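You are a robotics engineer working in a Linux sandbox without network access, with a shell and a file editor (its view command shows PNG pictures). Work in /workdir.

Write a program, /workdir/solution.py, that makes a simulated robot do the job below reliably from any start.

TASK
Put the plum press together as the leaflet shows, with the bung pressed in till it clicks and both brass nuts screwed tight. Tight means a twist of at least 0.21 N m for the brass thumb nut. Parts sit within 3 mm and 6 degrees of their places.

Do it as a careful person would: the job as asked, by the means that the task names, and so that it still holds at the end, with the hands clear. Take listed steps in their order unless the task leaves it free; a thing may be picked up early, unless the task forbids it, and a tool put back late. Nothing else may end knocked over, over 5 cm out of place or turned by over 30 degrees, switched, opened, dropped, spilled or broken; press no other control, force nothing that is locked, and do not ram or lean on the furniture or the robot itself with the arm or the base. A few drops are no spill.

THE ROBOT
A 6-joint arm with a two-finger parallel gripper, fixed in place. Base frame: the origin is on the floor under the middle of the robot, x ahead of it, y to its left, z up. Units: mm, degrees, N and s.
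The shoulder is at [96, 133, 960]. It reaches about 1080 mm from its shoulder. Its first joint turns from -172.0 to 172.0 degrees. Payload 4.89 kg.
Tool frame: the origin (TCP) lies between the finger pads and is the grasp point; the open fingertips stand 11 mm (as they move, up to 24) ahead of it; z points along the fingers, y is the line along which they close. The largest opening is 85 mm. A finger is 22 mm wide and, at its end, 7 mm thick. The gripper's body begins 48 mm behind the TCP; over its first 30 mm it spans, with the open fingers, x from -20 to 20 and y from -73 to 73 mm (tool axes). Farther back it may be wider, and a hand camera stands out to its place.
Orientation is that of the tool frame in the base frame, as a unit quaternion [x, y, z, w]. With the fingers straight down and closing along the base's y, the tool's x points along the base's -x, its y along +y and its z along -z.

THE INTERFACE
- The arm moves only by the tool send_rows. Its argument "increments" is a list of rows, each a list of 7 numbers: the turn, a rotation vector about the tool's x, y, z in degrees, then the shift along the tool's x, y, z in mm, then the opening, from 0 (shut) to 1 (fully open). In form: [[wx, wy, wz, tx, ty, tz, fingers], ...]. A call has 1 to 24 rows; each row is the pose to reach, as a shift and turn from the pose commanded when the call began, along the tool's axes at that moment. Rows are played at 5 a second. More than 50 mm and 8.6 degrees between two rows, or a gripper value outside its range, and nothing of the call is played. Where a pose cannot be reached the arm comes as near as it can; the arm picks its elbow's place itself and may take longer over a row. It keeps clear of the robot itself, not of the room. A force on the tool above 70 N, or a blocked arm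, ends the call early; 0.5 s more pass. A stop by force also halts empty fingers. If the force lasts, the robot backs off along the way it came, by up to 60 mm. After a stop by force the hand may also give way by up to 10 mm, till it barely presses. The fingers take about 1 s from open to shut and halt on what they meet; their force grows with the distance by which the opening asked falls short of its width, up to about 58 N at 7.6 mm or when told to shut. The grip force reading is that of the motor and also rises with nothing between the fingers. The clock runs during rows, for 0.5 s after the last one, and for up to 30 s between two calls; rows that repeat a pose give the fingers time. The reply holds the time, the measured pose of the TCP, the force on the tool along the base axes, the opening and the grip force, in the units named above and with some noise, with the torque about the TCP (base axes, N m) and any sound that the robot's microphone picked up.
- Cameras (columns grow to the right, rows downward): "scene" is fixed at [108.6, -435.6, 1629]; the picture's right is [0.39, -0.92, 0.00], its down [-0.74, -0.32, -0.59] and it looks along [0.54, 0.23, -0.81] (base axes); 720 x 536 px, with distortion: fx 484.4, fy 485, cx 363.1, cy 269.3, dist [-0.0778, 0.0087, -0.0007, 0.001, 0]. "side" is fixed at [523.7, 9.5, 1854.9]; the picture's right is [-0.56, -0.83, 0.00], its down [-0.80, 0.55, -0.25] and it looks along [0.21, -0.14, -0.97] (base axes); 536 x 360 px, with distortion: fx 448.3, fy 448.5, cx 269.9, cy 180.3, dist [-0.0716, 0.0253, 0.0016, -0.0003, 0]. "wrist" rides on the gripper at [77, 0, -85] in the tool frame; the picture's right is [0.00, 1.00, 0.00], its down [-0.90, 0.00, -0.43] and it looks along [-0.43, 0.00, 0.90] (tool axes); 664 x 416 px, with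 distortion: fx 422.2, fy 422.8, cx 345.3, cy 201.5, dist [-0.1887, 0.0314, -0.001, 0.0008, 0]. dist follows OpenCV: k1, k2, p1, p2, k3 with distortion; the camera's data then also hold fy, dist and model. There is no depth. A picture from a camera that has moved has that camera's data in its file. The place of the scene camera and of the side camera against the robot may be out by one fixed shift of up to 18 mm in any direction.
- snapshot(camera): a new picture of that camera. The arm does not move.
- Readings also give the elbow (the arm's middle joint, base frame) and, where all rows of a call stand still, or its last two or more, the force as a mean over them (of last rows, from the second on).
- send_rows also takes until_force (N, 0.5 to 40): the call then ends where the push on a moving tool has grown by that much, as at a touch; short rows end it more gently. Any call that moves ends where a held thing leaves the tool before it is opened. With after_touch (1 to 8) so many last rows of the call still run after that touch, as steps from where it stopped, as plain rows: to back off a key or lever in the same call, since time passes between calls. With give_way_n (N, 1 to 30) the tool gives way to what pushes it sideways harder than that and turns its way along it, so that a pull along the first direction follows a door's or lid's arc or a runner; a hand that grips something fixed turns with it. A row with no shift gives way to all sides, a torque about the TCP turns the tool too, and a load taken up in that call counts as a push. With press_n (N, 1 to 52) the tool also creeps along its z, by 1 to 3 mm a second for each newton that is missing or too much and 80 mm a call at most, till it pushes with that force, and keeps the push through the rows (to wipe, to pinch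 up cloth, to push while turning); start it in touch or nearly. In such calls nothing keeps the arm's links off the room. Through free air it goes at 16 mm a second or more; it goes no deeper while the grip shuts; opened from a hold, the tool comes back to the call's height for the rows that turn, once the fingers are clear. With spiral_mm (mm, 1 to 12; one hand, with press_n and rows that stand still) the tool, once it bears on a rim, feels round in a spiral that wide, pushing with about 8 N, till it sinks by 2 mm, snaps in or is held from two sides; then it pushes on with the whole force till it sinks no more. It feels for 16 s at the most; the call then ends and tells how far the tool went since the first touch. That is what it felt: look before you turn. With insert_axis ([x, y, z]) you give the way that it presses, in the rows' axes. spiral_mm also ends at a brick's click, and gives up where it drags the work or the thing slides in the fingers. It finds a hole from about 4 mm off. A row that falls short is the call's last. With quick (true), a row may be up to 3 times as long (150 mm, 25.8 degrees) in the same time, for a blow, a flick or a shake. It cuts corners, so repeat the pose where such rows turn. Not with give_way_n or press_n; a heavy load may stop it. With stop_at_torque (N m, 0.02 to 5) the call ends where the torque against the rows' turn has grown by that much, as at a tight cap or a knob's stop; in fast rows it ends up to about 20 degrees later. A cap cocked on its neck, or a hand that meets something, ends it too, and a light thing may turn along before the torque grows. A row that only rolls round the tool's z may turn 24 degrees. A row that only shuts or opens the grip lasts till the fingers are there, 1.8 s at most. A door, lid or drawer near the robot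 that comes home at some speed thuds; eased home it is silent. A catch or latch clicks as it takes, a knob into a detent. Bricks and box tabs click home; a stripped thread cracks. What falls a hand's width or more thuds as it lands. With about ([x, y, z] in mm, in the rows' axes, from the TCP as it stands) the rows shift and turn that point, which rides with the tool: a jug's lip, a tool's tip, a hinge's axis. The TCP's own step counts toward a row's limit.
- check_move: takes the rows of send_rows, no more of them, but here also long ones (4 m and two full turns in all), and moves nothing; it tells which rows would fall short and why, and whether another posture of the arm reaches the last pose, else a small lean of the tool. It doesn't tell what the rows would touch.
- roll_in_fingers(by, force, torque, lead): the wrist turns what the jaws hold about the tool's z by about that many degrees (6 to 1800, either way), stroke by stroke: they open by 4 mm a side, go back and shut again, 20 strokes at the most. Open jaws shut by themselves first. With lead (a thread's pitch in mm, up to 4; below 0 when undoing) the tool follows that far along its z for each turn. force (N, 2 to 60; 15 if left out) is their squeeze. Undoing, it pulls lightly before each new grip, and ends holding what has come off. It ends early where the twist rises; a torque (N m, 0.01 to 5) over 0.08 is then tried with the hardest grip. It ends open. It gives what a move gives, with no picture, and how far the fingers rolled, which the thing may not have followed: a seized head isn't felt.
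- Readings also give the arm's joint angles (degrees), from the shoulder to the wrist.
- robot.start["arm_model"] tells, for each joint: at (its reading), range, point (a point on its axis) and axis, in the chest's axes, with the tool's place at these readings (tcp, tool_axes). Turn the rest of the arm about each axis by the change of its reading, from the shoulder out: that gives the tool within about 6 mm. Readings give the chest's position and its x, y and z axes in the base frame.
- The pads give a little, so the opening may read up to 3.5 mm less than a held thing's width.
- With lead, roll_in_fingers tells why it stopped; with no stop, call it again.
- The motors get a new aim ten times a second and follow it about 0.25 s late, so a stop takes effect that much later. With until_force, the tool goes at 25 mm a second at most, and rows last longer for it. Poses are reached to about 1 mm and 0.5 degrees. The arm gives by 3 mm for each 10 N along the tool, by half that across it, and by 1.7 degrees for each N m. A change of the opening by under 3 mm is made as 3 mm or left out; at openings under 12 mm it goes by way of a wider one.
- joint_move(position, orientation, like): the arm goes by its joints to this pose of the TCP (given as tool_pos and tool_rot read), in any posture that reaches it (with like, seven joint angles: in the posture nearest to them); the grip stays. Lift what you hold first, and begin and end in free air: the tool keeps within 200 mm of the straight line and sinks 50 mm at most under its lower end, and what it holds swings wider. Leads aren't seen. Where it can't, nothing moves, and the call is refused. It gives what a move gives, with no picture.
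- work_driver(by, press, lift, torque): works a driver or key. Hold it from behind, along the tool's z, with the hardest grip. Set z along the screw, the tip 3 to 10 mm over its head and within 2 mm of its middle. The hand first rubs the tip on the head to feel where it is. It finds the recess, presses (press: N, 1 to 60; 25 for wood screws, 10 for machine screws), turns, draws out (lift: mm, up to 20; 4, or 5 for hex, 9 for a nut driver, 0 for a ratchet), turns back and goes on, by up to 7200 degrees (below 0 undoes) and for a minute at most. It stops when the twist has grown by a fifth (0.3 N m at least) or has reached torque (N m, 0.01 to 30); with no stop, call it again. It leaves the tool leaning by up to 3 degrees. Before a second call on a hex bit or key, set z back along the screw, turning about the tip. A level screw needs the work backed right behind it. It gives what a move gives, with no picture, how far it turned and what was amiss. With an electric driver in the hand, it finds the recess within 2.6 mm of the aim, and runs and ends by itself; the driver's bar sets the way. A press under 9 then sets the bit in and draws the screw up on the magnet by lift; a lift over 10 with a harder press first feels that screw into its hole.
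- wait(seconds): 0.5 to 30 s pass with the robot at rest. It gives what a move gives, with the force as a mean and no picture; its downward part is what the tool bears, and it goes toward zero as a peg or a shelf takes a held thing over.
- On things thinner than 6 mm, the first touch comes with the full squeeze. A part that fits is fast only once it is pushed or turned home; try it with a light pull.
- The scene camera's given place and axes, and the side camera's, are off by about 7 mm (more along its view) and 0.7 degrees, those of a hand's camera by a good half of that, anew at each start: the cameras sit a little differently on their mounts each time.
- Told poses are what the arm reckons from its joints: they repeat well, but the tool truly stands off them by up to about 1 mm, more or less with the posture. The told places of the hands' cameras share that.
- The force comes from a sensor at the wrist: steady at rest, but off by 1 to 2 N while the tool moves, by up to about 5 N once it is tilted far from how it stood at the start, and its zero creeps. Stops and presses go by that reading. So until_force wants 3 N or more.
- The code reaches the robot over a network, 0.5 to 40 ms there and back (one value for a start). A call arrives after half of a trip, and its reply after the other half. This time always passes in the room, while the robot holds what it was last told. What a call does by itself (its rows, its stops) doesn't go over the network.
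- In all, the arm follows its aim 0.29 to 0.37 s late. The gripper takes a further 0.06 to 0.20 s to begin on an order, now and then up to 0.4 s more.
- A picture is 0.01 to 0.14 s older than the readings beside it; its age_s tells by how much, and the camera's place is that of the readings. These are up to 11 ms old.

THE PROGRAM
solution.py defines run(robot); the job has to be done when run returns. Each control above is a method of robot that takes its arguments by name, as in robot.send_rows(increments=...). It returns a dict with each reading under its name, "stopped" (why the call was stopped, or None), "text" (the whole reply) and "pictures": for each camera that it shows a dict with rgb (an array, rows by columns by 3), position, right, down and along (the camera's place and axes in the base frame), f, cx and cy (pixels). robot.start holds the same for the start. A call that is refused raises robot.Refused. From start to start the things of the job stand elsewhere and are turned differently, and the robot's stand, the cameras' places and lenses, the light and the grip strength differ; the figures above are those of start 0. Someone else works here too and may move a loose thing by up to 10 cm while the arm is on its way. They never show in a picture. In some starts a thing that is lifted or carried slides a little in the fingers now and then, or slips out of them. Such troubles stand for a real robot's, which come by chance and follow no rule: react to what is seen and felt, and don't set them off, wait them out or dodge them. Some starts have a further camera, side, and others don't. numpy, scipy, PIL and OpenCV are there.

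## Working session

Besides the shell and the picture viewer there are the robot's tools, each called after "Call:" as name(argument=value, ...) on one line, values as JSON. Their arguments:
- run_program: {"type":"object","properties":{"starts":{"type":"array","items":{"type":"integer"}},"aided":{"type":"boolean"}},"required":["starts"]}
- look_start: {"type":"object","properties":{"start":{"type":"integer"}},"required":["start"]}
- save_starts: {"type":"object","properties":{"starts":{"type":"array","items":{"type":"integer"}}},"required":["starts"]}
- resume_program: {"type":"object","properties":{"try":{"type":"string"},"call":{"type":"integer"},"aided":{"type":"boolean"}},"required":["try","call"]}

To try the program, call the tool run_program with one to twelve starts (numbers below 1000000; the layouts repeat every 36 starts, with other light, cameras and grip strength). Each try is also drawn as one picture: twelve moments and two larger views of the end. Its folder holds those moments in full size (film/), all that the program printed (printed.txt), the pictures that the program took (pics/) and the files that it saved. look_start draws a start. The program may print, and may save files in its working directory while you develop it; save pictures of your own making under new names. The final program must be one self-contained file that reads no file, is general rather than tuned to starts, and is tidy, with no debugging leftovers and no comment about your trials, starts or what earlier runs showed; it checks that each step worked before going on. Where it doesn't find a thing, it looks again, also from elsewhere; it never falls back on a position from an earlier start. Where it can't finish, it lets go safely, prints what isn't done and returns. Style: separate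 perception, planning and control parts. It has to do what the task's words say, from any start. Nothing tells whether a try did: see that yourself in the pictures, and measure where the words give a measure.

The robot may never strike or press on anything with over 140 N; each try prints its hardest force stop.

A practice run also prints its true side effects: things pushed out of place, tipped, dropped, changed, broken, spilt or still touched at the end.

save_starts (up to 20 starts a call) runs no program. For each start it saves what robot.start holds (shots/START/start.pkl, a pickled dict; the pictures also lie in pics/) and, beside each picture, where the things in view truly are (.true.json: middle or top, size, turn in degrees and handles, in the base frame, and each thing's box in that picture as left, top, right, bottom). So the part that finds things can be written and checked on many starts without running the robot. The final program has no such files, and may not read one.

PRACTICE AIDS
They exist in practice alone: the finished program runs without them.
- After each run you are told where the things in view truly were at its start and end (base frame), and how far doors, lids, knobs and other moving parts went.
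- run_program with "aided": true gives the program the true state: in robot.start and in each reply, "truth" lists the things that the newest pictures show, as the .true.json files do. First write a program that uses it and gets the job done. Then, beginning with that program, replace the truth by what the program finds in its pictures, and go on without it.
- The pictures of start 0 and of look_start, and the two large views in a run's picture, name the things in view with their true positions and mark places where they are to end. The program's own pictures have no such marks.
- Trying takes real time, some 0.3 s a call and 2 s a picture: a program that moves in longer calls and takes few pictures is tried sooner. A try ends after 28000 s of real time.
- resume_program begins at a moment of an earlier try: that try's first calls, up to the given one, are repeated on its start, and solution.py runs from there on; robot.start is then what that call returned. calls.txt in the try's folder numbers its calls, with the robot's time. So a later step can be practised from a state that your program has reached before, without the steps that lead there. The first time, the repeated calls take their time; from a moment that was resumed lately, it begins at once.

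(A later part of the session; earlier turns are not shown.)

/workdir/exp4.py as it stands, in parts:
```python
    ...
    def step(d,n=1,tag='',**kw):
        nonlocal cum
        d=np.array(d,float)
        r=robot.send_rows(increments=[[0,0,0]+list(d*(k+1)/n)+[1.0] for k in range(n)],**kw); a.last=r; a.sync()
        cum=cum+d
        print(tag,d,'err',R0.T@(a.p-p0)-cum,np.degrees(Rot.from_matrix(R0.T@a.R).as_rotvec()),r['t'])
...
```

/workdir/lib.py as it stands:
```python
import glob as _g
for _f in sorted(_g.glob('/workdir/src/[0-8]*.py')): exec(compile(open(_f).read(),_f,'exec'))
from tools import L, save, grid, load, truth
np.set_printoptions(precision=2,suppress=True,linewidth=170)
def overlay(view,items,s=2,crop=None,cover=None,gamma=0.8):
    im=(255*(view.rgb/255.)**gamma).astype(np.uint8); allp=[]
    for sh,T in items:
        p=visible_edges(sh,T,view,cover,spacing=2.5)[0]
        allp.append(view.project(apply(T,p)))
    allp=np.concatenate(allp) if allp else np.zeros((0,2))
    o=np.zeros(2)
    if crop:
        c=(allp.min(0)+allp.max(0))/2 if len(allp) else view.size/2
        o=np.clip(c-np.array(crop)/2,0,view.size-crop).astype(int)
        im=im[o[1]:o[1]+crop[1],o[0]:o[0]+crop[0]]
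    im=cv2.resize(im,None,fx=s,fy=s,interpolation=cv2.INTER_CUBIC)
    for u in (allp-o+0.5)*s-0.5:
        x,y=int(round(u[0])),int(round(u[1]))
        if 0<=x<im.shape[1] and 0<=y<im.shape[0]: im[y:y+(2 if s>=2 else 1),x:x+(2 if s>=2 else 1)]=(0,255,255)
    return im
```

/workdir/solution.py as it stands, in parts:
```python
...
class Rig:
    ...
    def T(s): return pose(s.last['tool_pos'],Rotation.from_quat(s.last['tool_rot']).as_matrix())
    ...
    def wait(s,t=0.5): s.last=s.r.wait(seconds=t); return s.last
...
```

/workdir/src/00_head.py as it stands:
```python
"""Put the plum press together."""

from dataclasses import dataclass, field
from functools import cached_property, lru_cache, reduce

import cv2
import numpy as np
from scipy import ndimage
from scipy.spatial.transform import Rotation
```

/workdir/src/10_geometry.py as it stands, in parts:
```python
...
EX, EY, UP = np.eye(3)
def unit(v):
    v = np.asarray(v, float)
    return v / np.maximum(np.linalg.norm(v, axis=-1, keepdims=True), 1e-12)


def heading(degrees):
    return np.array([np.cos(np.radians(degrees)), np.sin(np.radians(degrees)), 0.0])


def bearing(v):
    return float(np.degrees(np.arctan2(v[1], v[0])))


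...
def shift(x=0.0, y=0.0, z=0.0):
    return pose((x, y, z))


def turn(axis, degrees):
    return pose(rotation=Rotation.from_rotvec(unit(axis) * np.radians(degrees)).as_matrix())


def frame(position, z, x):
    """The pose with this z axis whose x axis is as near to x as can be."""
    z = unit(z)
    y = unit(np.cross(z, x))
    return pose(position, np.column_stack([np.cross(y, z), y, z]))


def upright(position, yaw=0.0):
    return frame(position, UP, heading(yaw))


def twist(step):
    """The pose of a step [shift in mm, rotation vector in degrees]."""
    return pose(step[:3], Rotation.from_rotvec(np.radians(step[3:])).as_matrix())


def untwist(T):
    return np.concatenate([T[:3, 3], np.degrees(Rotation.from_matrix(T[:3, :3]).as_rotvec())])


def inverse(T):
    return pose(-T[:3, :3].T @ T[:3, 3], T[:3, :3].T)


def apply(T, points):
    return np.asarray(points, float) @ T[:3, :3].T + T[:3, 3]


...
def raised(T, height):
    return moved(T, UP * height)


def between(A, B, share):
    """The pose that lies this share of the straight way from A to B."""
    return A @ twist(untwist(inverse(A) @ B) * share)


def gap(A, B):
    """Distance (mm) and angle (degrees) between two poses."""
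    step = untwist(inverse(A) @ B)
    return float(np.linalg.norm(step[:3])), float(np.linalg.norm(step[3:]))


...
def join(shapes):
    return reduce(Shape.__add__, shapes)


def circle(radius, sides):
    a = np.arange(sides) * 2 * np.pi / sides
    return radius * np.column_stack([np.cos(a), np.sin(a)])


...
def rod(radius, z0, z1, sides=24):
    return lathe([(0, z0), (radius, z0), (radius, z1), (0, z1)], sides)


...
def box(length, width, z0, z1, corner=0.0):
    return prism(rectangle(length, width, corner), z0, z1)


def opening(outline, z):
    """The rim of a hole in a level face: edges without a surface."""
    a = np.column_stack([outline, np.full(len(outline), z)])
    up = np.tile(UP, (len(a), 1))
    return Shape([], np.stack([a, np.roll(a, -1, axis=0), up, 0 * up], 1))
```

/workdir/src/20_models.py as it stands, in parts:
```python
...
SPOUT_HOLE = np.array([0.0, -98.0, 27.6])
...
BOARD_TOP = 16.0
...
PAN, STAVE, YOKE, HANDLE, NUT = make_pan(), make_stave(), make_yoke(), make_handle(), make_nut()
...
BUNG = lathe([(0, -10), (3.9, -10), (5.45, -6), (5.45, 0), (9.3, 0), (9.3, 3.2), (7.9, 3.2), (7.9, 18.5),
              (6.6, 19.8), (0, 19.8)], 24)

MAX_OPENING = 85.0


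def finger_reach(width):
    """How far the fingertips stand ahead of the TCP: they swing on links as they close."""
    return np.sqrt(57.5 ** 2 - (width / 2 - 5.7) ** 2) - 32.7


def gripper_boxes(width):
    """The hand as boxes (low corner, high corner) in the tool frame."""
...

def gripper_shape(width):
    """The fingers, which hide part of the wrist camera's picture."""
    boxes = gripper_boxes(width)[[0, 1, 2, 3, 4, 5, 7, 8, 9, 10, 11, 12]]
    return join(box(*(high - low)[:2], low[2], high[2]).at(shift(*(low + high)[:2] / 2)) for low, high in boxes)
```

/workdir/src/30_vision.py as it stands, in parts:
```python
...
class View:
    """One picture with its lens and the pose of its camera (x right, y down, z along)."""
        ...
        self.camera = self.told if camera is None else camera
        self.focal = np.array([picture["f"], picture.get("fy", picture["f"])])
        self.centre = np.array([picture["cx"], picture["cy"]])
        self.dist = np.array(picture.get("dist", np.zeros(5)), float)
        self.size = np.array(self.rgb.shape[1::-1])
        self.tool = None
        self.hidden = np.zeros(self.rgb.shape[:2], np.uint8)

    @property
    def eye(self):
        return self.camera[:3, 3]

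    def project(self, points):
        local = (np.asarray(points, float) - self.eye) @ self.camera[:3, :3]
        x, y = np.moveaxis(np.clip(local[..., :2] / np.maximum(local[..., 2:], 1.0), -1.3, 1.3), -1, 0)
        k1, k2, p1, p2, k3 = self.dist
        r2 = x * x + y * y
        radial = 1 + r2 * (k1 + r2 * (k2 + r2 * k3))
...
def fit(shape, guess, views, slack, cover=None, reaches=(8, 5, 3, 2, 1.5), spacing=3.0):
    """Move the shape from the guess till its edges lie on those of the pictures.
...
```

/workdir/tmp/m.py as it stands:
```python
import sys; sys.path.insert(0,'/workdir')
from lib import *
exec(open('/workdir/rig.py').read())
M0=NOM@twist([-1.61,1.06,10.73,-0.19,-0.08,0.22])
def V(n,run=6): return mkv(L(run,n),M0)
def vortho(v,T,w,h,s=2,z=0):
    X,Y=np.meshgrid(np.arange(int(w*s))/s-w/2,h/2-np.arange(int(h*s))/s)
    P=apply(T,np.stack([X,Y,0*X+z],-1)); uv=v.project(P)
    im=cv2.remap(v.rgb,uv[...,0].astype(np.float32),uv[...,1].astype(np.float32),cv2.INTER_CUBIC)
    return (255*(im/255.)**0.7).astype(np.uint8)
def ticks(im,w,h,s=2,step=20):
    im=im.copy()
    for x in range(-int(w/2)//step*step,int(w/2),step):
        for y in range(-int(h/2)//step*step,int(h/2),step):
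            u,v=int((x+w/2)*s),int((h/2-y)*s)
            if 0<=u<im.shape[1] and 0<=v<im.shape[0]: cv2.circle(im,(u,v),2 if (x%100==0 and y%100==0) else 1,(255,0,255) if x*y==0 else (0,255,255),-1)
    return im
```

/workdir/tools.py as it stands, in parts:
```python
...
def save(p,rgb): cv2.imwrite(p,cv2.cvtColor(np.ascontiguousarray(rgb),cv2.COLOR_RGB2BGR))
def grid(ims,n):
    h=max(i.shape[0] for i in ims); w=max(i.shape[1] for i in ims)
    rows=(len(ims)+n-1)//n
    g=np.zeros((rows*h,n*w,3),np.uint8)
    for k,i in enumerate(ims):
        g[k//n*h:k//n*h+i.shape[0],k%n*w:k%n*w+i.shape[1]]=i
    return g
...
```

View /workdir/tmp/a.png

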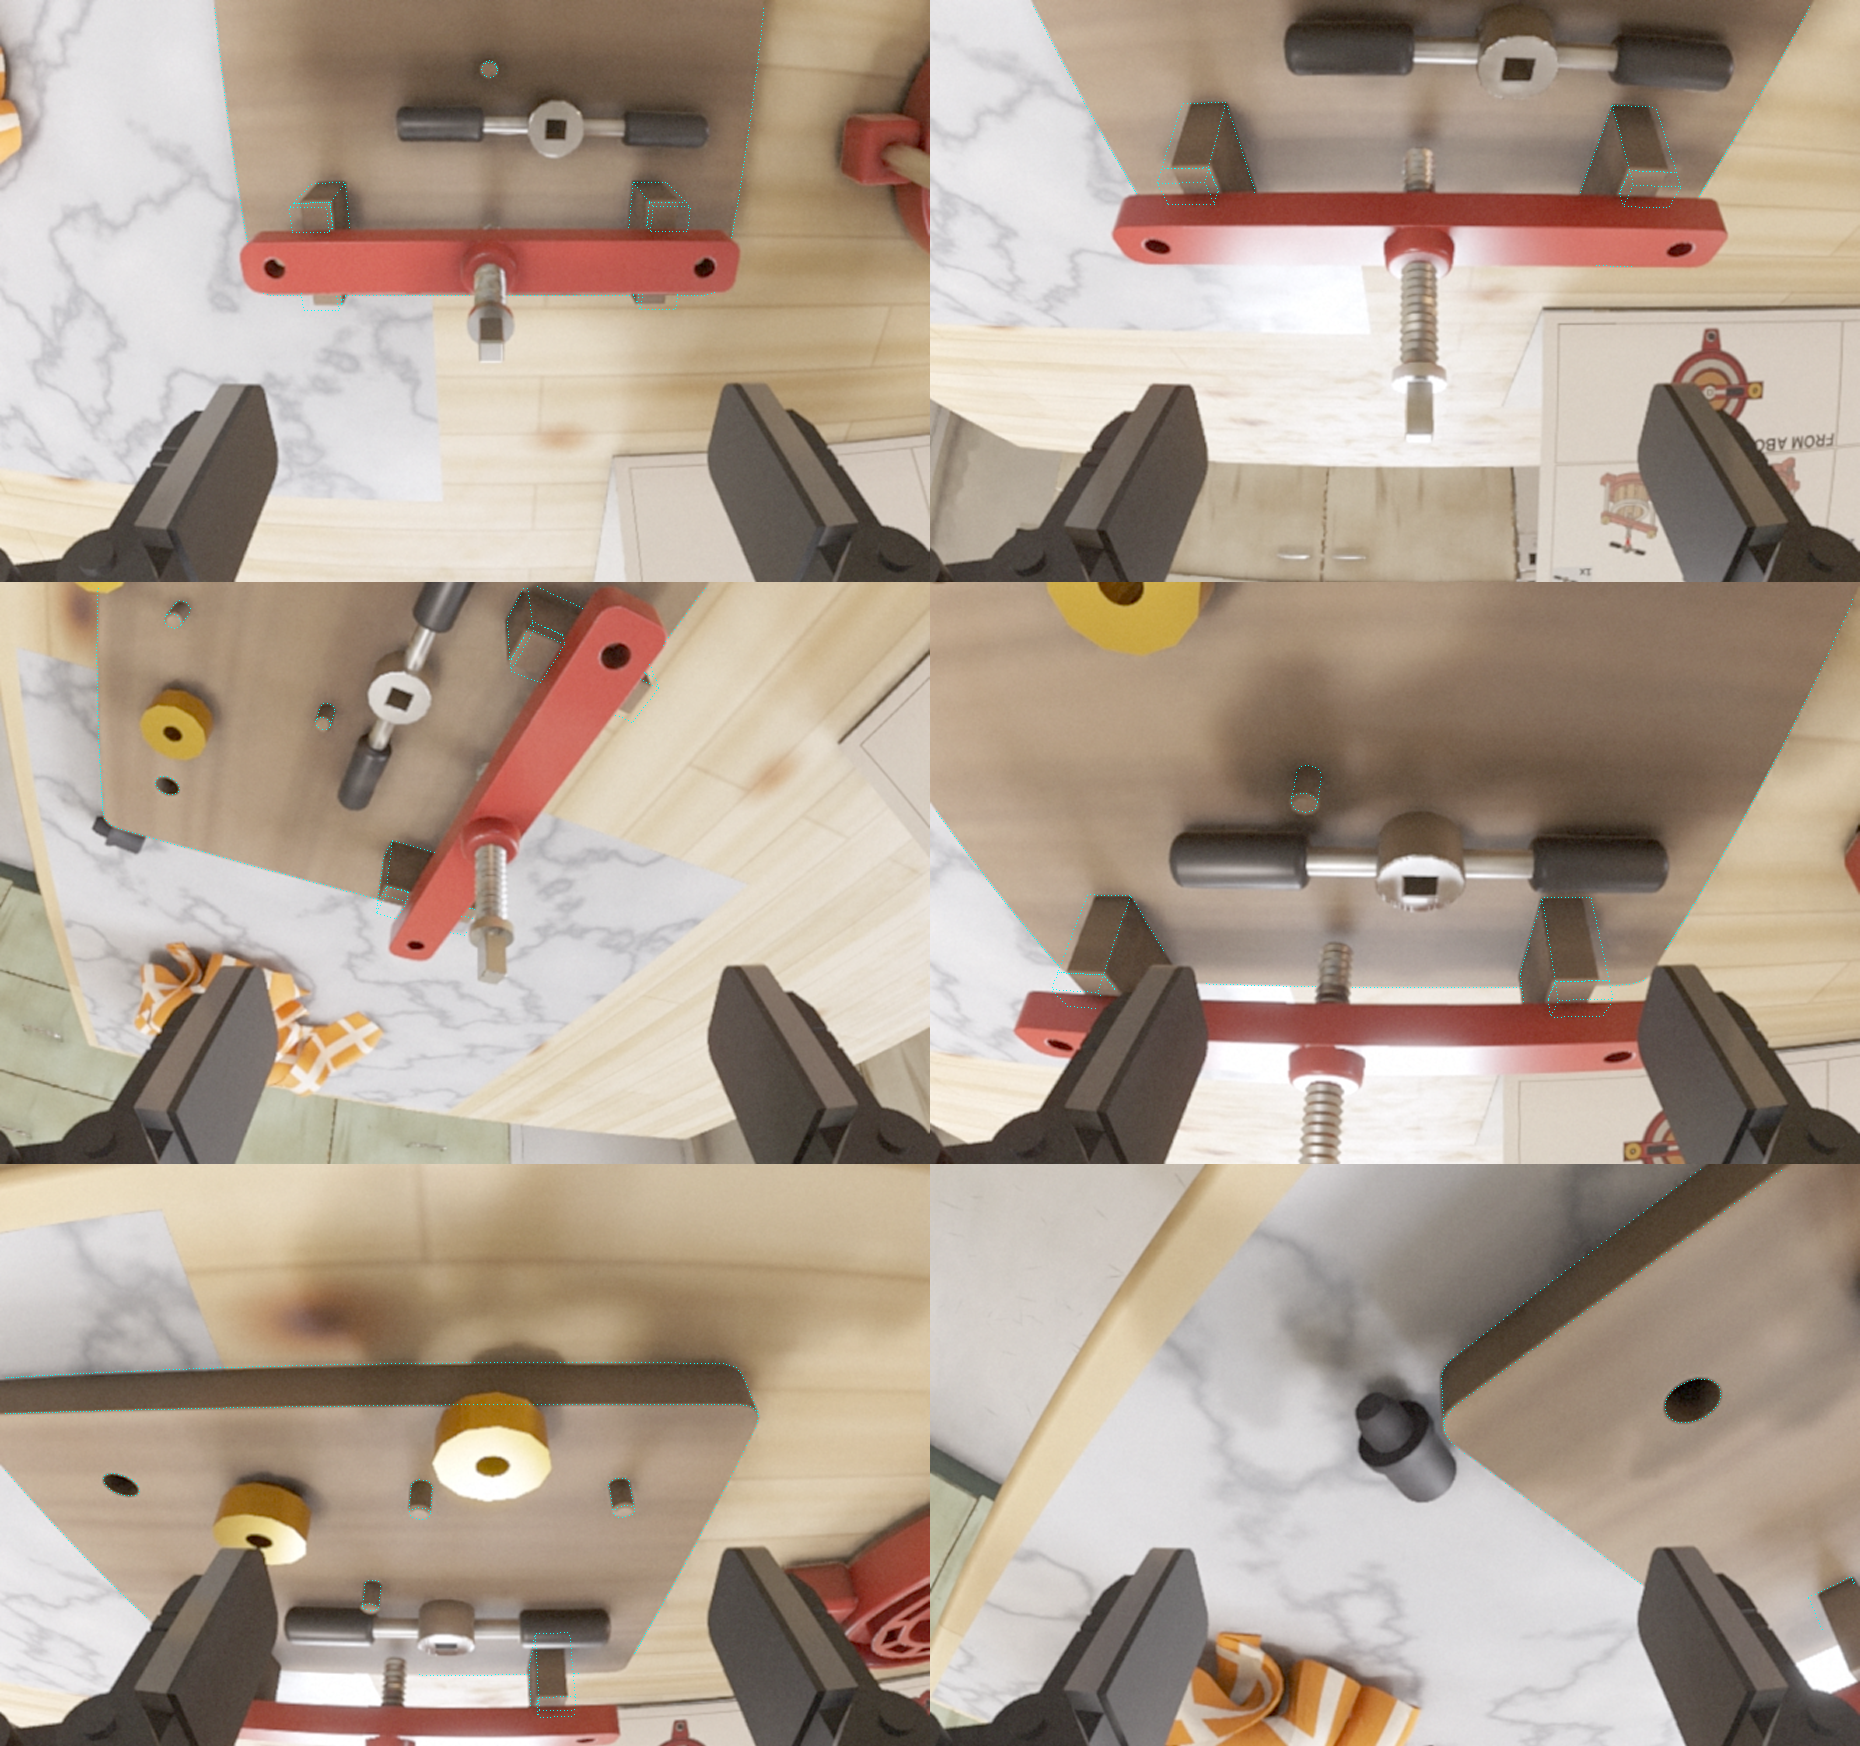

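```bash
cd /workdir; python - <<'E'
s=open('src/20_models.py').read()
s=s.replace('''MAX_OPENING = 85.0
''','''RACK_SLOTS = [shift(x, y, 4) for y in (-100, -50, 0, 50, 100) for x in (95, 40)]
RACK = box(270, 270, 0, BOARD_TOP, 8)
TRAY_HOLE, TRAY_YOKE = shift(75, -70, BOARD_TOP), shift(0, 70, 46)
TRAY = (box(240, 210, 0, BOARD_TOP, 8) + opening(circle(6.2, 20), 0).at(TRAY_HOLE)
        + join(box(16, 48, BOARD_TOP, 46).at(shift(x, 70)) for x in (-75, 75))
        + join(rod(3.2, BOARD_TOP, 26, 12).at(shift(*spot)) for spot in ((0, -5), (-85, -70), (-25, -70))))

MAX_OPENING = 85.0
CAMERA_MOUNT = frame([77, 0, -85], [-0.431, 0, 0.9023], EY)
''')
open('src/20_models.py','w').write(s)
E
cat > src/50_reach.py <<'E'
# ======================================================================
# Planning: what the arm can reach
# ======================================================================

SHOULDER = np.array([60.0, 0.0, 960.0])
UPPER_ARM, FOREARM, WRIST_OFFSET, WRIST_LINK, HAND_LENGTH = 425.0, 392.0, 134.0, 100.0, 242.0
MAX_STRETCH, MAX_ROLL = 805.0, 168.0


def wrist_of(position, z):
    """The wrist's middle, the direction of its link, and the bearing of the arm's plane."""
    wrist = position - HAND_LENGTH * z
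    out = (wrist - SHOULDER)[:2]
    swing = bearing(out) - np.degrees(np.arcsin(min(1.0, WRIST_OFFSET / np.linalg.norm(out))))
    return wrist, unit(np.cross(heading(swing + 90), z)), swing


def posture(T):
    """How far upper arm and forearm stretch for this tool pose, and how far the hand is rolled."""
    wrist, link, swing = wrist_of(T[:3, 3], T[:3, 2])
    hinge = wrist + WRIST_LINK * link - SHOULDER
    roll = np.degrees(np.arctan2(np.cross(link, T[:3, 0]) @ T[:3, 2], link @ T[:3, 0]))
    return float(np.hypot(hinge @ heading(swing), hinge[2])), float(roll)


def reachable(T):
    stretch, roll = posture(T)
    return 260 < stretch < MAX_STRETCH and abs(roll) < MAX_ROLL


def rolled(position, z, roll):
    return frame(position, z, wrist_of(np.asarray(position, float), unit(z))[1]) @ turn(UP, roll)


def leg(A, B, step=45.0, swing=8.0):
    """Poses from A to B, the hand rolling the way that its joint allows."""
    roll_a, roll_b = posture(A)[1], posture(B)[1]

    def at(share):
        return rolled(A[:3, 3] + share * (B - A)[:3, 3], A[:3, 2] + share * (B - A)[:3, 2],
                      roll_a + share * (roll_b - roll_a))

    distance, angle = gap(A, B)
    if angle < 15:
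        count = max(1, int(np.ceil(max(distance / step, angle / swing))))
        return [between(A, B, k / count) for k in range(1, count + 1)]
    fine = [at(share) for share in np.linspace(0, 1, 13)]
    count = int(np.ceil(max(distance / step, 12.3 * max(gap(a, b)[1] for a, b in zip(fine, fine[1:])) / swing)))
    return [at(k / count) for k in range(1, count)] + [B]


def pointing_down(position, yaw):
    return frame(position, -UP, heading(yaw))


def looking_at(target, yaw, pitch, distance):
    """The tool pose from which the wrist camera looks at the target along this bearing, pitch below the level."""
    along = heading(yaw) * np.cos(np.radians(pitch)) - UP * np.sin(np.radians(pitch))
    return frame(np.asarray(target, float) - distance * along, along, heading(yaw + 90)) @ inverse(CAMERA_MOUNT)
E
cat > src/70_arm.py <<'E'
# ======================================================================
# Control: the arm, its fingers and its cameras
# ======================================================================


class Arm:
    """Moves the tool to poses in the base frame, and keeps track of the pose last commanded."""

    def __init__(self, robot):
        self.robot, self.reply = robot, robot.start
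        self.aim, self.landings = self.pose, 1
        self.opening = min(self.width, MAX_OPENING)
        self.mount = CAMERA_MOUNT

    @property
    def pose(self):
        return pose(self.reply["tool_pos"], Rotation.from_quat(self.reply["tool_rot"]).as_matrix())

    @property
    def width(self):
        return float(self.reply["gripper_width"])

    @property
    def force(self):
        return np.array(self.reply["force"], float)

    @property
    def stopped(self):
        return bool(self.reply["stopped"])

    def heard(self, sound):
        return sound in self.reply["text"].lower()

    def play(self, poses, **options):
        """One call of rows. Returns whether it ran to its end."""
        steps = [untwist(inverse(self.aim) @ T) for T in poses]
        rows = [[*map(float, step[3:]), *map(float, step[:3]), self.opening / MAX_OPENING] for step in steps]
        self.reply = self.robot.send_rows(increments=rows, **options)
        start, self.aim = self.aim, poses[-1]
        if "on the row's line" in self.reply["text"]:
            way = (self.aim - start)[:3, 3]
            self.aim = between(start, self.aim, (self.pose - start)[:3, 3] @ way / max(way @ way, 1e-9))
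        elif self.stopped or "now the measured one" in self.reply["text"]:
            self.aim, self.landings = self.pose, 1
        elif "press_n" in options or "give_way_n" in options:
            self.aim, self.landings = self.pose, 0
        return not self.stopped

    def note_landing(self):
        """In free air the tool lands round the commanded pose, so the landings tell where that is."""
        distance, angle = gap(self.aim, self.pose)
        self.landings = 1 if distance > 2.5 or angle > 1.5 else min(self.landings + 1, 10)
        self.aim = between(self.aim, self.pose, 1.0 / self.landings)

    def move(self, *waypoints, step=45.0):
        """Through free air, by way of these poses. Returns whether it got there."""
        poses = [T for A, B in zip((self.aim, *waypoints), waypoints) for T in leg(A, B, step)]
        for first in range(0, len(poses), 24):
            if not self.play(poses[first:first + 24]):
                return False
        self.note_landing()
        distance, angle = gap(self.pose, waypoints[-1])
        return distance < 4 and angle < 3

    def feel(self, goal, force, step=3.0):
        """Straight toward the goal till the tool meets this force. Returns whether it met it."""
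        return not self.play(leg(self.aim, goal, max(step, gap(self.aim, goal)[0] / 23.9)), until_force=force)

    def grip(self, opening):
        self.opening = float(np.clip(opening, 0, MAX_OPENING))
        self.play([self.aim])

    def rest(self, seconds=0.5):
        self.reply = self.robot.wait(seconds=seconds)

    def look(self):
        view = View(self.robot.snapshot(camera="wrist")["pictures"]["wrist"])
        view.ride(pose(self.reply["tool_pos"], (view.told @ inverse(CAMERA_MOUNT))[:3, :3]), self.mount, self.width)
        return view
E
python - <<'E'
s=open('/workdir/src/30_vision.py').read()
s=s.replace('''    @property
    def eye(self):''','''    def ride(self, tool, mount, width):
        """Take this as the wrist camera's picture, with the fingers in it."""
        self.tool, self.camera = tool, tool @ mount
        for low, high in finger_boxes(width):
            corners = np.stack(np.meshgrid(*np.linspace(low, high, 3).T), -1).reshape(-1, 3)
            outline = cv2.convexHull(np.round(self.project(apply(tool, corners))).astype(np.int32))
            cv2.fillConvexPoly(self.hidden, outline, 1)
        self.hidden = cv2.dilate(self.hidden, np.ones((5, 5), np.uint8))

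    @property
    def eye(self):''')
open('/workdir/src/30_vision.py','w').write(s)
s=open('/workdir/src/20_models.py').read()
i=s.index('def gripper_shape')
s=s[:i]+'''def finger_boxes(width):
    """The parts of the hand that hide some of the wrist camera's picture."""
    return gripper_boxes(width)[[0, 1, 2, 3, 4, 5, 7, 8, 9, 10, 11, 12]]
'''
open('/workdir/src/20_models.py','w').write(s)
E
cat > rig.py <<'E'
import pickle, time
np.set_printoptions(precision=2,suppress=True,linewidth=170)
NOM=CAMERA_MOUNT
pointing=pointing_down
class Rig(Arm):
    def say(s,tag):
        l=s.reply; extra=[x for x in l['text'].split('\n') if not x.startswith(('t:','tool_','force','torque','gripper_','joint','elbow','chest'))]
        print(tag,'t',l['t'],'p',l['tool_pos'],'aimd',s.aim[:3,3]-s.pose[:3,3],'F',l['force'],'Q',l['torque'],'w',l['gripper_width'],l['gripper_force'],extra)
    def go(s,*P,**kw):
        if not s.move(*P,**kw): s.say('MOVE FAILED'); print([posture(p) for p in P])
    def fly(s,P,z=1010):
        s.go(raised(s.aim,max(1,z-s.aim[2,3])),raised(P,max(1,z-P[2,3])),P)
    def snap(s,name=None,cam='wrist'):
        r=s.robot.snapshot(camera=cam); c=dict(r['pictures'][cam]); s.truth=r.get('truth')
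        c.update(tool_pos=s.reply['tool_pos'],tool_rot=s.reply['tool_rot'],truth=r.get('truth'),width=s.width,mount=s.mount)
        if name: pickle.dump(c,open(f'{name}.pkl','wb'))
        return mkv(c) if cam=='wrist' else View(c)
def mkv(c,mount=None):
    v=View(c); v.ride(pose(c['tool_pos'],(v.told@inverse(NOM))[:3,:3]),c['mount'] if mount is None else mount,c['width']); return v
M0=NOM@twist([-1.61,1.06,10.73,-0.19,-0.08,0.22])
PAN0=upright([707.52,-194.42,740],-129.77)
def tool_at(p,z,y,w,depth):
    """fingertips `depth` beyond point p, fingers along z, closing along y"""
    z=unit(z); return frame(np.asarray(p,float)+z*(depth-finger_reach(w)),z,np.cross(y,z))
E
cat > mk.sh <<'E'
#!/bin/bash
cat src/00_head.py src/10_geometry.py src/20_models.py src/30_vision.py src/50_reach.py src/70_arm.py rig.py "$1" > solution.py
E
cat > tmp/a.py <<'E'
exec(open('/workdir/tmp/m.py').read())
vs=[V(f'bung{k}') for k in range(4)]
best=None
for yaw in range(0,360,20):
    G=frame([328.2,-401.1,749.2],heading(yaw)-0.08*UP,UP)
    f=fit(BUNG,G,vs,(3,3,3,10,10,0))
    if best is None or f.score>best.score: best=f
print(best.pose,best.score,bearing(best.pose[:3,2]))
E
python tmp/a.py
```

```text
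[[   0.04   -0.89    0.46  328.19]
 [  -0.07   -0.46   -0.88 -401.1 ]
 [   1.      0.     -0.08  749.08]
 [   0.      0.      0.      1.  ]] 0.4912019843960804 -62.31143883511961
```

```bash
cd /workdir; cat >> rig.py <<'E'
def clear(T,w,cloud):
    l=apply(inverse(T),cloud); l=l[(abs(l[:,0])<130)&(abs(l[:,1])<100)&(l[:,2]<50)]; B=gripper_boxes(w)
    c=np.stack([np.stack([B[:,i,0],B[:,j,1],B[:,k,2]],1) for i in(0,1) for j in(0,1) for k in (0,1)])
    floor=apply(T,c)[...,2].min()-740
    if not len(l): return 99,floor
    return min(np.linalg.norm(np.maximum(np.maximum(a-l,l-b),0),axis=1).min() for a,b in B),floor
TRAY0=upright([544.4,-431.5,740],-134.95)@shift(0,-70,0)
E
cat > exp6.py <<'E'
def run(robot):
    g=Rig(robot); g.mount=M0
    B=frame([328.2,-401.1,749.1],heading(-62.3)-0.08*UP,UP)
    tray=TRAY.at(TRAY0); pan=PAN0
    ax=heading(-62.3); side=np.cross(UP,ax)
    c=apply(B,[0,0,4.9])-3*side; c[2]=741.5
    G=tool_at(c,-UP,-ax,30,0)
    if abs(posture(G)[1])>100: G=G@turn(UP,180)
    print(posture(G),clear(G,40,tray.cloud),clear(G,30,tray.cloud))
    g.opening=40; g.fly(raised(G,50)); v=g.snap('a0'); g.go(G); g.say('down'); g.grip(27); g.say('grip'); g.rest(); g.say('rest')
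    H=inverse(g.pose)@B
    g.go(raised(G,40)); g.say('lift'); v=g.snap('a1')
    f=fit(BUNG,v.tool@H,[v],(2,2,2,5,5,0)); print('inhand',untwist(inverse(v.tool@H)@f.pose),f.score)
    # set down on the tray
    spot=apply(TRAY0,[40,-35,16]); B2=frame(spot+UP*9.2,heading(135)-0.08*UP,UP)
    B2=pose(B2[:3,3])@turn(UP,bearing(heading(-20))+62.3)@pose(-B[:3,3])@B
    G2=B2@inverse(H); print(posture(G2))
    g.fly(raised(G2,8),850); print(g.feel(raised(G2,-3),4,2)); g.say('set'); g.grip(40); g.go(raised(g.aim,50))
    v=g.snap('a2'); f=fit(BUNG,B2,[v],(5,5,0.5,10,10,0),reaches=(12,8,5,3,2)); print('set',untwist(inverse(B2)@f.pose),f.score); B=f.pose
    ax=unit(B[:3,2]*[1,1,0])
    # head toward the hand
    t=np.radians(45); z=-UP*np.cos(t)-ax*np.sin(t)
    G=tool_at(apply(B,[0,0,12]),z,np.cross(UP,ax),16,0)
    if G[2,0]<0: G=G@turn(UP,180)
    print('tilted',posture(G),clear(G,28,tray.cloud))
E
python - <<'E'
exec(open('/workdir/tmp/m.py').read())
B=frame([328.2,-401.1,749.1],heading(-62.3)-0.08*UP,UP)
tray=TRAY.at(TRAY0)
ax=heading(-62.3); side=np.cross(UP,ax)
for o in (0,2,4,6):
    c=apply(B,[0,0,4.9])-o*side; c[2]=741.5
    G=tool_at(c,-UP,ax,30,0); print(posture(G),clear(G,40,tray.cloud),clear(G,30,tray.cloud))
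E
```

```text
(371.63380485592444, 80.04944381771999) (np.float64(8.16210779046797), np.float64(2.5494824227206436)) (np.float64(6.703097721314509), np.float64(1.5))
(371.4220394393538, 79.80860624548207) (np.float64(10.10310006632498), np.float64(2.5494824227206436)) (np.float64(8.355816293249452), np.float64(1.5))
(371.21865322292024, 79.56784300342103) (np.float64(11.972629799695378), np.float64(2.5494824227206436)) (np.float64(9.829942061565118), np.float64(1.5))
(371.023656993449, 79.3271626973257) (np.float64(13.878584138554327), np.float64(2.5494824227206436)) (np.float64(11.464547786150188), np.float64(1.5))
```

```bash
cd /workdir; cat > exp6.py <<'E'
def run(robot):
    g=Rig(robot); g.mount=M0
    B=frame([328.2,-401.1,749.1],heading(-62.3)-0.08*UP,UP)
    tray=TRAY.at(TRAY0); pan=PAN0
    ax=heading(-62.3); side=np.cross(UP,ax)
    c=apply(B,[0,0,4.9]); c[2]=741.5
    G=tool_at(c,-UP,ax,30,0)
    g.opening=40; g.fly(raised(G,50)); v=g.snap('a0'); g.go(G); g.say('down'); g.grip(27); g.say('grip'); g.rest(); g.say('rest')
    H=inverse(g.pose)@B
    g.go(raised(G,40)); g.say('lift'); v=g.snap('a1')
    f=fit(BUNG,v.tool@H,[v],(2,2,2,5,5,0)); print('inhand',untwist(inverse(v.tool@H)@f.pose),f.score)
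    B2=frame(apply(TRAY0,[75,-15,25.1]),heading(-135)-0.08*UP,UP)
    G2=B2@inverse(H); print(posture(G2))
    g.fly(raised(G2,8),850); print(g.feel(raised(G2,-3),4,2)); g.say('set'); g.grip(40); g.go(raised(g.aim,50))
    v=g.snap('a2'); f=fit(BUNG,B2,[v],(5,5,0.5,10,10,0),reaches=(12,8,5,3,2)); print('set',untwist(inverse(B2)@f.pose),f.score); B=f.pose
    ax=unit(B[:3,2]*[1,1,0])
    t=np.radians(50); z=-UP*np.cos(t)-ax*np.sin(t)
    c=apply(B,[0,0,8.5]); c[2]=756+11*np.sin(t)+0.8
    G=tool_at(c,z,np.cross(UP,ax),16,0)
    if G[2,0]<0: G=G@turn(UP,180)
    print('tilted',posture(G),clear(G,28,tray.cloud))
    g.opening=28; g.fly(G@shift(z=-40),850); v=g.snap('a3'); g.go(G); g.say('down'); g.grip(0); g.say('grip'); H=inverse(g.pose)@B
    g.go(raised(G,40)); v=g.snap('a4')
    f=fit(BUNG,v.tool@H,[v],(2,2,2,5,5,0)); print('inhand',untwist(inverse(v.tool@H)@f.pose),f.score)
    seat=pan@pose(SPOUT_HOLE)
    cands=[seat@turn(UP,a)@inverse(H) for a in range(0,360,10)]
    P=min(cands,key=lambda P:P[:3,2]@heading(140)); print(posture(P),clear(P,28,PAN.at(pan).cloud))
    g.fly(raised(P,14),950); v=g.snap('a5')
    f=fit(BUNG,v.tool@H,[v],(2,2,2,5,5,0)); print('inhand',untwist(inverse(v.tool@H)@f.pose),f.score)
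    g.feel(raised(P,0),5,2); g.say('touch'); print(untwist(inverse(seat)@g.pose@H)); g.snap('a6')
    g.grip(28); g.go(g.aim@shift(z=-40)); v=g.snap('a7')
    f=fit(BUNG,seat@shift(z=4),[v],(0.5,0.5,5,3,3,0)); print('stands',untwist(inverse(seat)@f.pose),f.score)
    Q=tool_at(apply(seat,[0,0,19.8]),-UP,heading(50),0,0)
    if abs(posture(Q)[1])>90: Q=Q@turn(UP,180)
    g.opening=0; g.fly(raised(Q,14),900); g.say('over')
    for F in (5,10,20,30,40):
        g.feel(raised(Q,-14),F if F==5 else 10,1); g.say(f'press {F}'); print('  top at',g.pose[2,3]-Q[2,3]); g.rest(); g.say('   rest')
    g.go(raised(Q,60)); v=g.snap('a8')
    f=fit(BUNG,seat,[v],(0.5,0.5,5,3,3,0)); print('stands',untwist(inverse(seat)@f.pose),f.score)
E
./mk.sh exp6.py
```

```text
(no output)
```

Call:
run_program(starts=[0], aided=true)

```text
start 0: the program ran to its end; ended at 57 s after 40 calls; force stops 0; side effects: none; picture: runs/009_start0/film.png
truly, at the start (base frame, mm): plum press pan middle [694.0, -183.0, 823.0], turned -130.0 degrees; press stave middle [812.0, 33.0, 786.0], turned -130.0 degrees; press stave middle [776.0, -9.0, 786.0], turned -130.0 degrees; press stave middle [850.0, 1.0, 786.0], turned -130.0 degrees; press stave middle [814.0, -42.0, 786.0], turned -130.0 degrees; press stave middle [888.0, -32.0, 786.0], turned -130.0 degrees; press stave middle [853.0, -74.0, 786.0], turned -130.0 degrees; press stave middle [926.0, -64.0, 786.0], turned -130.0 degrees; press stave middle [891.0, -106.0, 786.0], turned -130.0 degrees; press stave middle [965.0, -96.0, 786.0], turned -130.0 degrees; press stave middle [929.0, -138.0, 786.0], turned -130.0 degrees; press hoop middle [1055.0, 18.0, 763.0], turned -148.0 degrees; press piston middle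 [922.0, 134.0, 797.0], turned -47.0 degrees; press yoke middle [544.0, -431.0, 812.0], turned -135.0 degrees; press handle middle [528.0, -375.0, 764.0], turned 44.0 degrees; brass thumb nut middle [457.0, -279.0, 764.0], turned 130.0 degrees
truly, at the end (base frame, mm): plum press pan middle [694.0, -183.0, 823.0], turned -130.0 degrees; press stave middle [812.0, 33.0, 786.0], turned -130.0 degrees; press stave middle [776.0, -9.0, 786.0], turned -130.0 degrees; press stave middle [850.0, 1.0, 786.0], turned -130.0 degrees; press stave middle [814.0, -42.0, 786.0], turned -130.0 degrees; press stave middle [888.0, -32.0, 786.0], turned -130.0 degrees; press stave middle [853.0, -74.0, 786.0], turned -130.0 degrees; press stave middle [926.0, -64.0, 786.0], turned -130.0 degrees; press stave middle [891.0, -106.0, 786.0], turned -130.0 degrees; press stave middle [965.0, -96.0, 786.0], turned -130.0 degrees; press stave middle [929.0, -138.0, 786.0], turned -130.0 degrees; press hoop middle [1055.0, 18.0, 763.0], turned -148.0 degrees; press piston middle [922.0, 134.0, 797.0], turned -47.0 degrees; press yoke middle [544.0, -431.0, 812.0], turned -135.0 degrees; press handle middle [528.0, -375.0, 764.0], turned 44.0 degrees; brass thumb nut middle [457.0, -279.0, 764.0], turned 130.0 degrees
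0.03  0.04  6.37 -0.34  0.9  -0.01] 0.22897439848362428
over t 39.8 p [631.8, -131.3, 825.5] aimd [ 0.36 -0.39  0.38] F [-0.1, 0.4, 0.2] Q [-0.05, -0.01, 0.0] w 0.0 41.8 []
press 5 t 42.0 p [632.2, -131.6, 820.9] aimd [-0.04 -0.09  0.  ] F [-0.4, -0.5, 1.8] Q [0.11, -0.08, 0.0] w 0.0 47.9 ["stopped in row 8: the force on the tool changed by as much as was asked; the commanded pose now lies on the row's line, as far along as the tool got"]
  top at 8.98321924470065
   rest t 43.0 p [632.3, -131.6, 820.9] aimd [-0.14 -0.09  0.  ] F [-0.3, -0.2, 1.9] Q [0.06, -0.06, 0.0] w 0.0 47.7 ['mean force: [-0.04, -0.38, 1.73]']
press 10 t 45.1 p [632.5, -131.8, 820.1] aimd [-0.34  0.11 -0.  ] F [-0.1, -0.1, 3.1] Q [0.03, 0.02, -0.01] w 0.0 47.7 ["stopped in row 8: the force on the tool changed by as much as was asked; the commanded pose now lies on the row's line, as far along as the tool got"]
  top at 8.183219244700695
   rest t 46.1 p [632.5, -131.8, 820.2] aimd [-0.34  0.11 -0.1 ] F [-0.4, -0.1, 2.9] Q [0.06, 0.02, 0.0] w 0.0 48.3 ['mean force: [-0.38, 0.08, 3.13]']
press 20 t 48.2 p [632.3, -131.6, 820.2] aimd [-0.14 -0.09 -0.  ] F [-0.4, -0.3, 2.6] Q [0.02, -0.04, -0.01] w 0.0 47.5 ["stopped in row 8: the force on the tool changed by as much as was asked; the commanded pose now lies on the row's line, as far along as the tool got"]
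  top at 8.283219244700717
   rest t 49.2 p [632.3, -131.6, 820.2] aimd [-0.14 -0.09 -0.  ] F [-0.2, -0.1, 3.1] Q [-0.01, -0.01, -0.01] w 0.0 47.9 ['mean force: [-0.35, -0.2, 3.24]']
press 30 t 51.2 p [632.3, -131.8, 820.0] aimd [-0.14  0.11 -0.  ] F [0.0, 0.0, 2.8] Q [0.05, 0.0, -0.02] w 0.0 48.3 ["stopped in row 7: the force on the tool changed by as much as was asked; the commanded pose now lies on the row's line, as far along as the tool got"]
  top at 8.083219244700672
   rest t 52.3 p [632.3, -131.8, 820.1] aimd [-0.14  0.11 -0.1 ] F [-0.1, 0.1, 2.8] Q [0.04, 0.01, -0.02] w 0.0 48.0 ['mean force: [-0.15, 0.09, 2.87]']
press 40 t 54.3 p [632.4, -131.6, 820.1] aimd [-0.24 -0.09 -0.  ] F [-0.3, -0.3, 2.8] Q [0.03, -0.02, -0.01] w 0.0 47.9 ["stopped in row 7: the force on the tool changed by as much as was asked; the commanded pose now lies on the row's line, as far along as the tool got"]
  top at 8.183219244700695
   rest t 55.3 p [632.4, -131.6, 820.1] aimd [-0.24 -0.09 -0.  ] F [-0.6, -0.1, 2.7] Q [-0.02, -0.07, -0.01] w 0.0 48.1 ['mean force: [-0.37, -0.24, 2.85]']
stands [ 0.08 -0.04  9.5  -1.42 -0.48 -0.01] 0.4261440740448742
```

```bash
cd /workdir; cut -c1-260 runs/009_start0/printed.txt | head -24; python - <<'E'
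exec(open('/workdir/tmp/m.py').read())
ims=[cv2.resize(L(9,f'a{k}')['rgb'][150:416,200:500],None,fx=1.5,fy=1.5) for k in range(1,9)]
save('tmp/a.png',grid(ims,4))
E
```

```text
down t 8.0 p [330.6, -405.8, 765.3] aimd [-0.09  0.25  0.16] F [0.1, 0.1, 0.1] Q [-0.01, -0.02, 0.01] w 40.1 0.0 []
grip t 9.1 p [330.6, -405.7, 765.3] aimd [-0.09  0.15  0.16] F [0.3, 0.1, 0.5] Q [-0.01, 0.01, 0.0] w 30.0 11.9 ['mean force: [0.03, 0.02, 0.6]']
rest t 10.1 p [330.6, -405.7, 765.3] aimd [-0.09  0.15  0.16] F [-0.3, 0.4, 0.9] Q [-0.03, -0.07, 0.01] w 30.0 12.1 ['mean force: [0.03, 0.07, 0.7]']
lift t 11.0 p [330.6, -405.3, 805.5] aimd [-0.1  -0.09  0.03] F [-0.2, 0.0, -0.6] Q [-0.01, -0.05, 0.0] w 30.0 12.3 []
inhand [-0.95  0.67  0.18  0.51  0.82 -0.  ] 0.5257259557351232
(452.03507188030477, 161.8985572785073)
True
set t 16.3 p [427.8, -427.5, 781.3] aimd [-0.22 -0.65  0.01] F [0.1, -0.1, 0.7] Q [-0.04, -0.04, 0.0] w 30.0 11.2 ["stopped in row 6: the force on the tool changed by as much as was asked; the commanded pose now lies on the row's line, as far along as the tool
set [-0.06  0.56 -0.35  0.24  0.71  0.  ] 0.4200564115268993
tilted (521.1136395884231, 40.71078931499285) (np.float64(1.1596141738784416), np.float64(17.157504625582078))
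down t 23.6 p [411.9, -443.4, 780.8] aimd [-0.1   0.03  0.3 ] F [-2.2, -0.5, 1.8] Q [-0.14, -0.09, -0.12] w 28.1 0.0 []
grip t 25.1 p [411.9, -443.4, 780.8] aimd [-0.1   0.03  0.3 ] F [-1.6, -0.7, 2.0] Q [-0.11, -0.05, -0.07] w 14.9 57.7 ['mean force: [-2.17, -0.53, 2.18]']
inhand [-0.64 -0.43 -0.52  0.95  0.99 -0.01] 0.36939799359860886
(339.5435933230622, 14.576264847371355) (np.float64(1.3287168931980435), np.float64(28.809302144702542))
inhand [-2.35 -0.17 -1.28 -0.39 -3.58 -0.01] 0.3411618384077786
touch t 35.0 p [618.9, -120.4, 803.0] aimd [-0.14 -0.02 -0.  ] F [0.0, -1.2, 1.7] Q [-0.12, -0.12, 0.05] w 15.6 57.8 ["stopped in row 5: the force on the tool changed by as much as was asked; the commanded pose now lies on the row's line, as far along as the t
[ -0.07   0.19   9.22   0.33   0.05 -89.8 ]
stands [-0.03  0.04  6.37 -0.34  0.9  -0.01] 0.22897439848362428
over t 39.8 p [631.8, -131.3, 825.5] aimd [ 0.36 -0.39  0.38] F [-0.1, 0.4, 0.2] Q [-0.05, -0.01, 0.0] w 0.0 41.8 []
press 5 t 42.0 p [632.2, -131.6, 820.9] aimd [-0.04 -0.09  0.  ] F [-0.4, -0.5, 1.8] Q [0.11, -0.08, 0.0] w 0.0 47.9 ["stopped in row 8: the force on the tool changed by as much as was asked; the commanded pose now lies on the row's line, as far along as the t
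  top at 8.98321924470065
   rest t 43.0 p [632.3, -131.6, 820.9] aimd [-0.14 -0.09  0.  ] F [-0.3, -0.2, 1.9] Q [0.06, -0.06, 0.0] w 0.0 47.7 ['mean force: [-0.04, -0.38, 1.73]']
press 10 t 45.1 p [632.5, -131.8, 820.1] aimd [-0.34  0.11 -0.  ] F [-0.1, -0.1, 3.1] Q [0.03, 0.02, -0.01] w 0.0 47.7 ["stopped in row 8: the force on the tool changed by as much as was asked; the commanded pose now lies on the row's line, as far along as the
  top at 8.183219244700695
```

View /workdir/tmp/a.png

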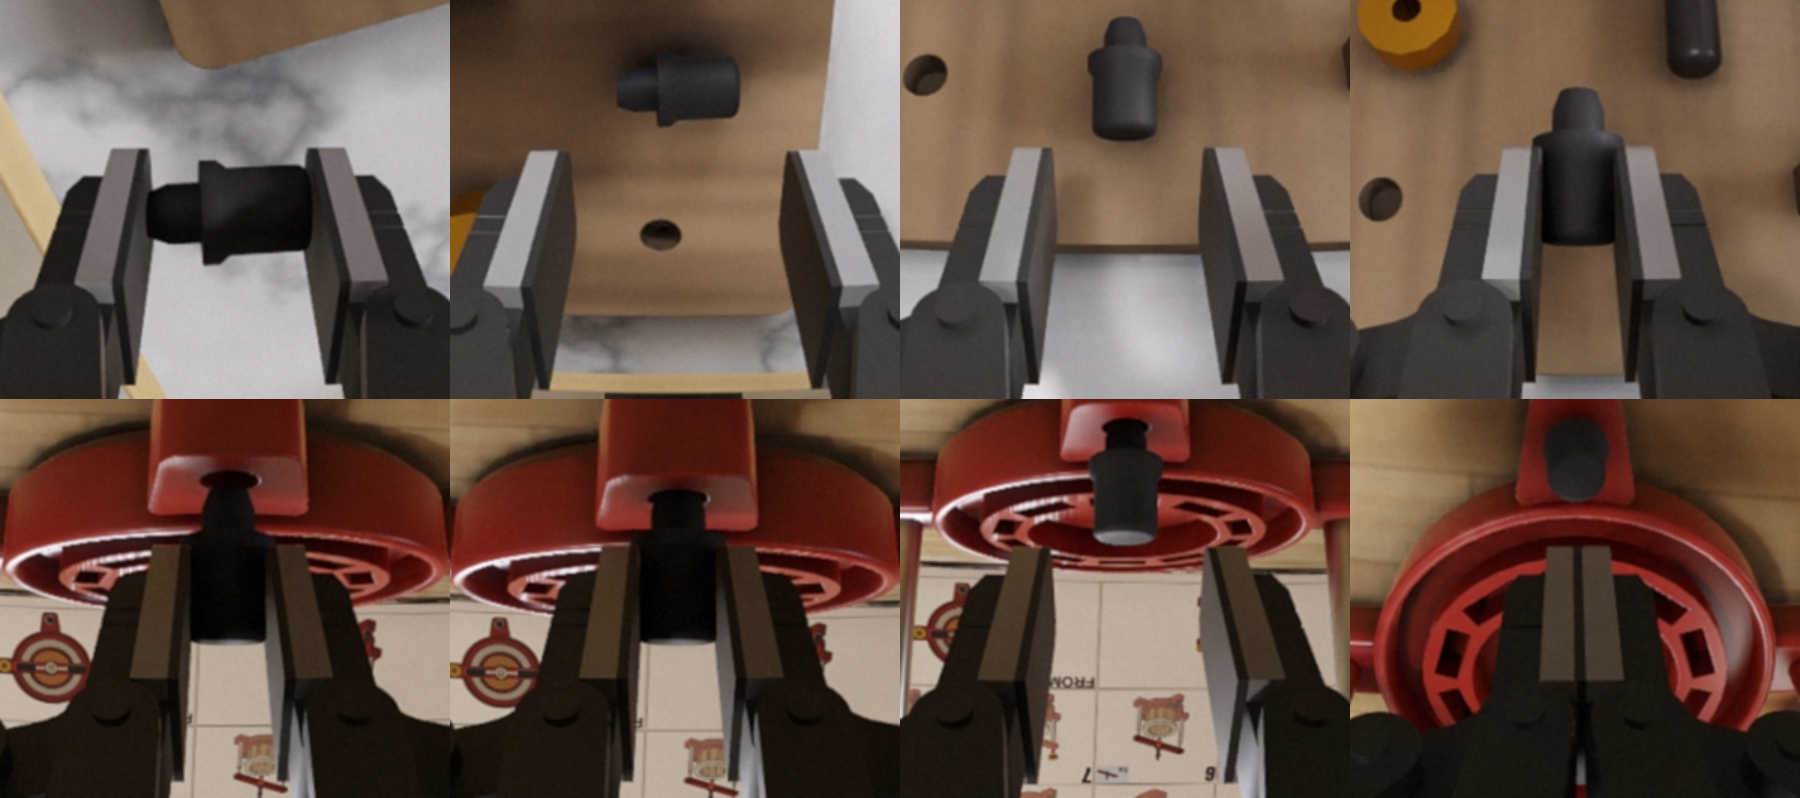

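```bash
cd /workdir; tail -5 runs/009_start0/calls.txt; cat > exp7.py <<'E'
def run(robot):
    g=Rig(robot); g.mount=M0; pan=PAN0; seat=pan@pose(SPOUT_HOLE); g.opening=0
    Q=tool_at(apply(seat,[0,0,19.8]),-UP,heading(50),0,0)
    if abs(posture(Q)[1])>90: Q=Q@turn(UP,180)
    g.feel(raised(Q,-14),5); g.say('touch'); print('  top at',g.pose[2,3]-Q[2,3])
    for F in (8,14,20,26,32,40,50):
        g.play([g.aim]*5,press_n=F); g.say(f'press {F}'); print('  top at',g.pose[2,3]-Q[2,3])
    g.go(raised(Q,60)); g.say('up'); g.feel(raised(Q,-14),5); g.say('touch'); print('  top at',g.pose[2,3]-Q[2,3])
    g.go(raised(Q,60)); g.opening=60
    for k,(yaw,pitch) in enumerate([(-40,30),(-70,35),(-40,64)]):
        g.go(looking_at(seat[:3,3],yaw,pitch,170)); v=g.snap(f'b{k}')
        f=fit(BUNG,seat,[v],(0.5,0.5,5,3,3,0),PAN.at(pan)); print('stands',untwist(inverse(seat)@f.pose),f.score)
E
./mk.sh exp7.py
```

```text
36 52.3 s wait
37 54.3 s send_rows
38 55.3 s wait
39 56.6 s send_rows
40 56.6 s snapshot
```

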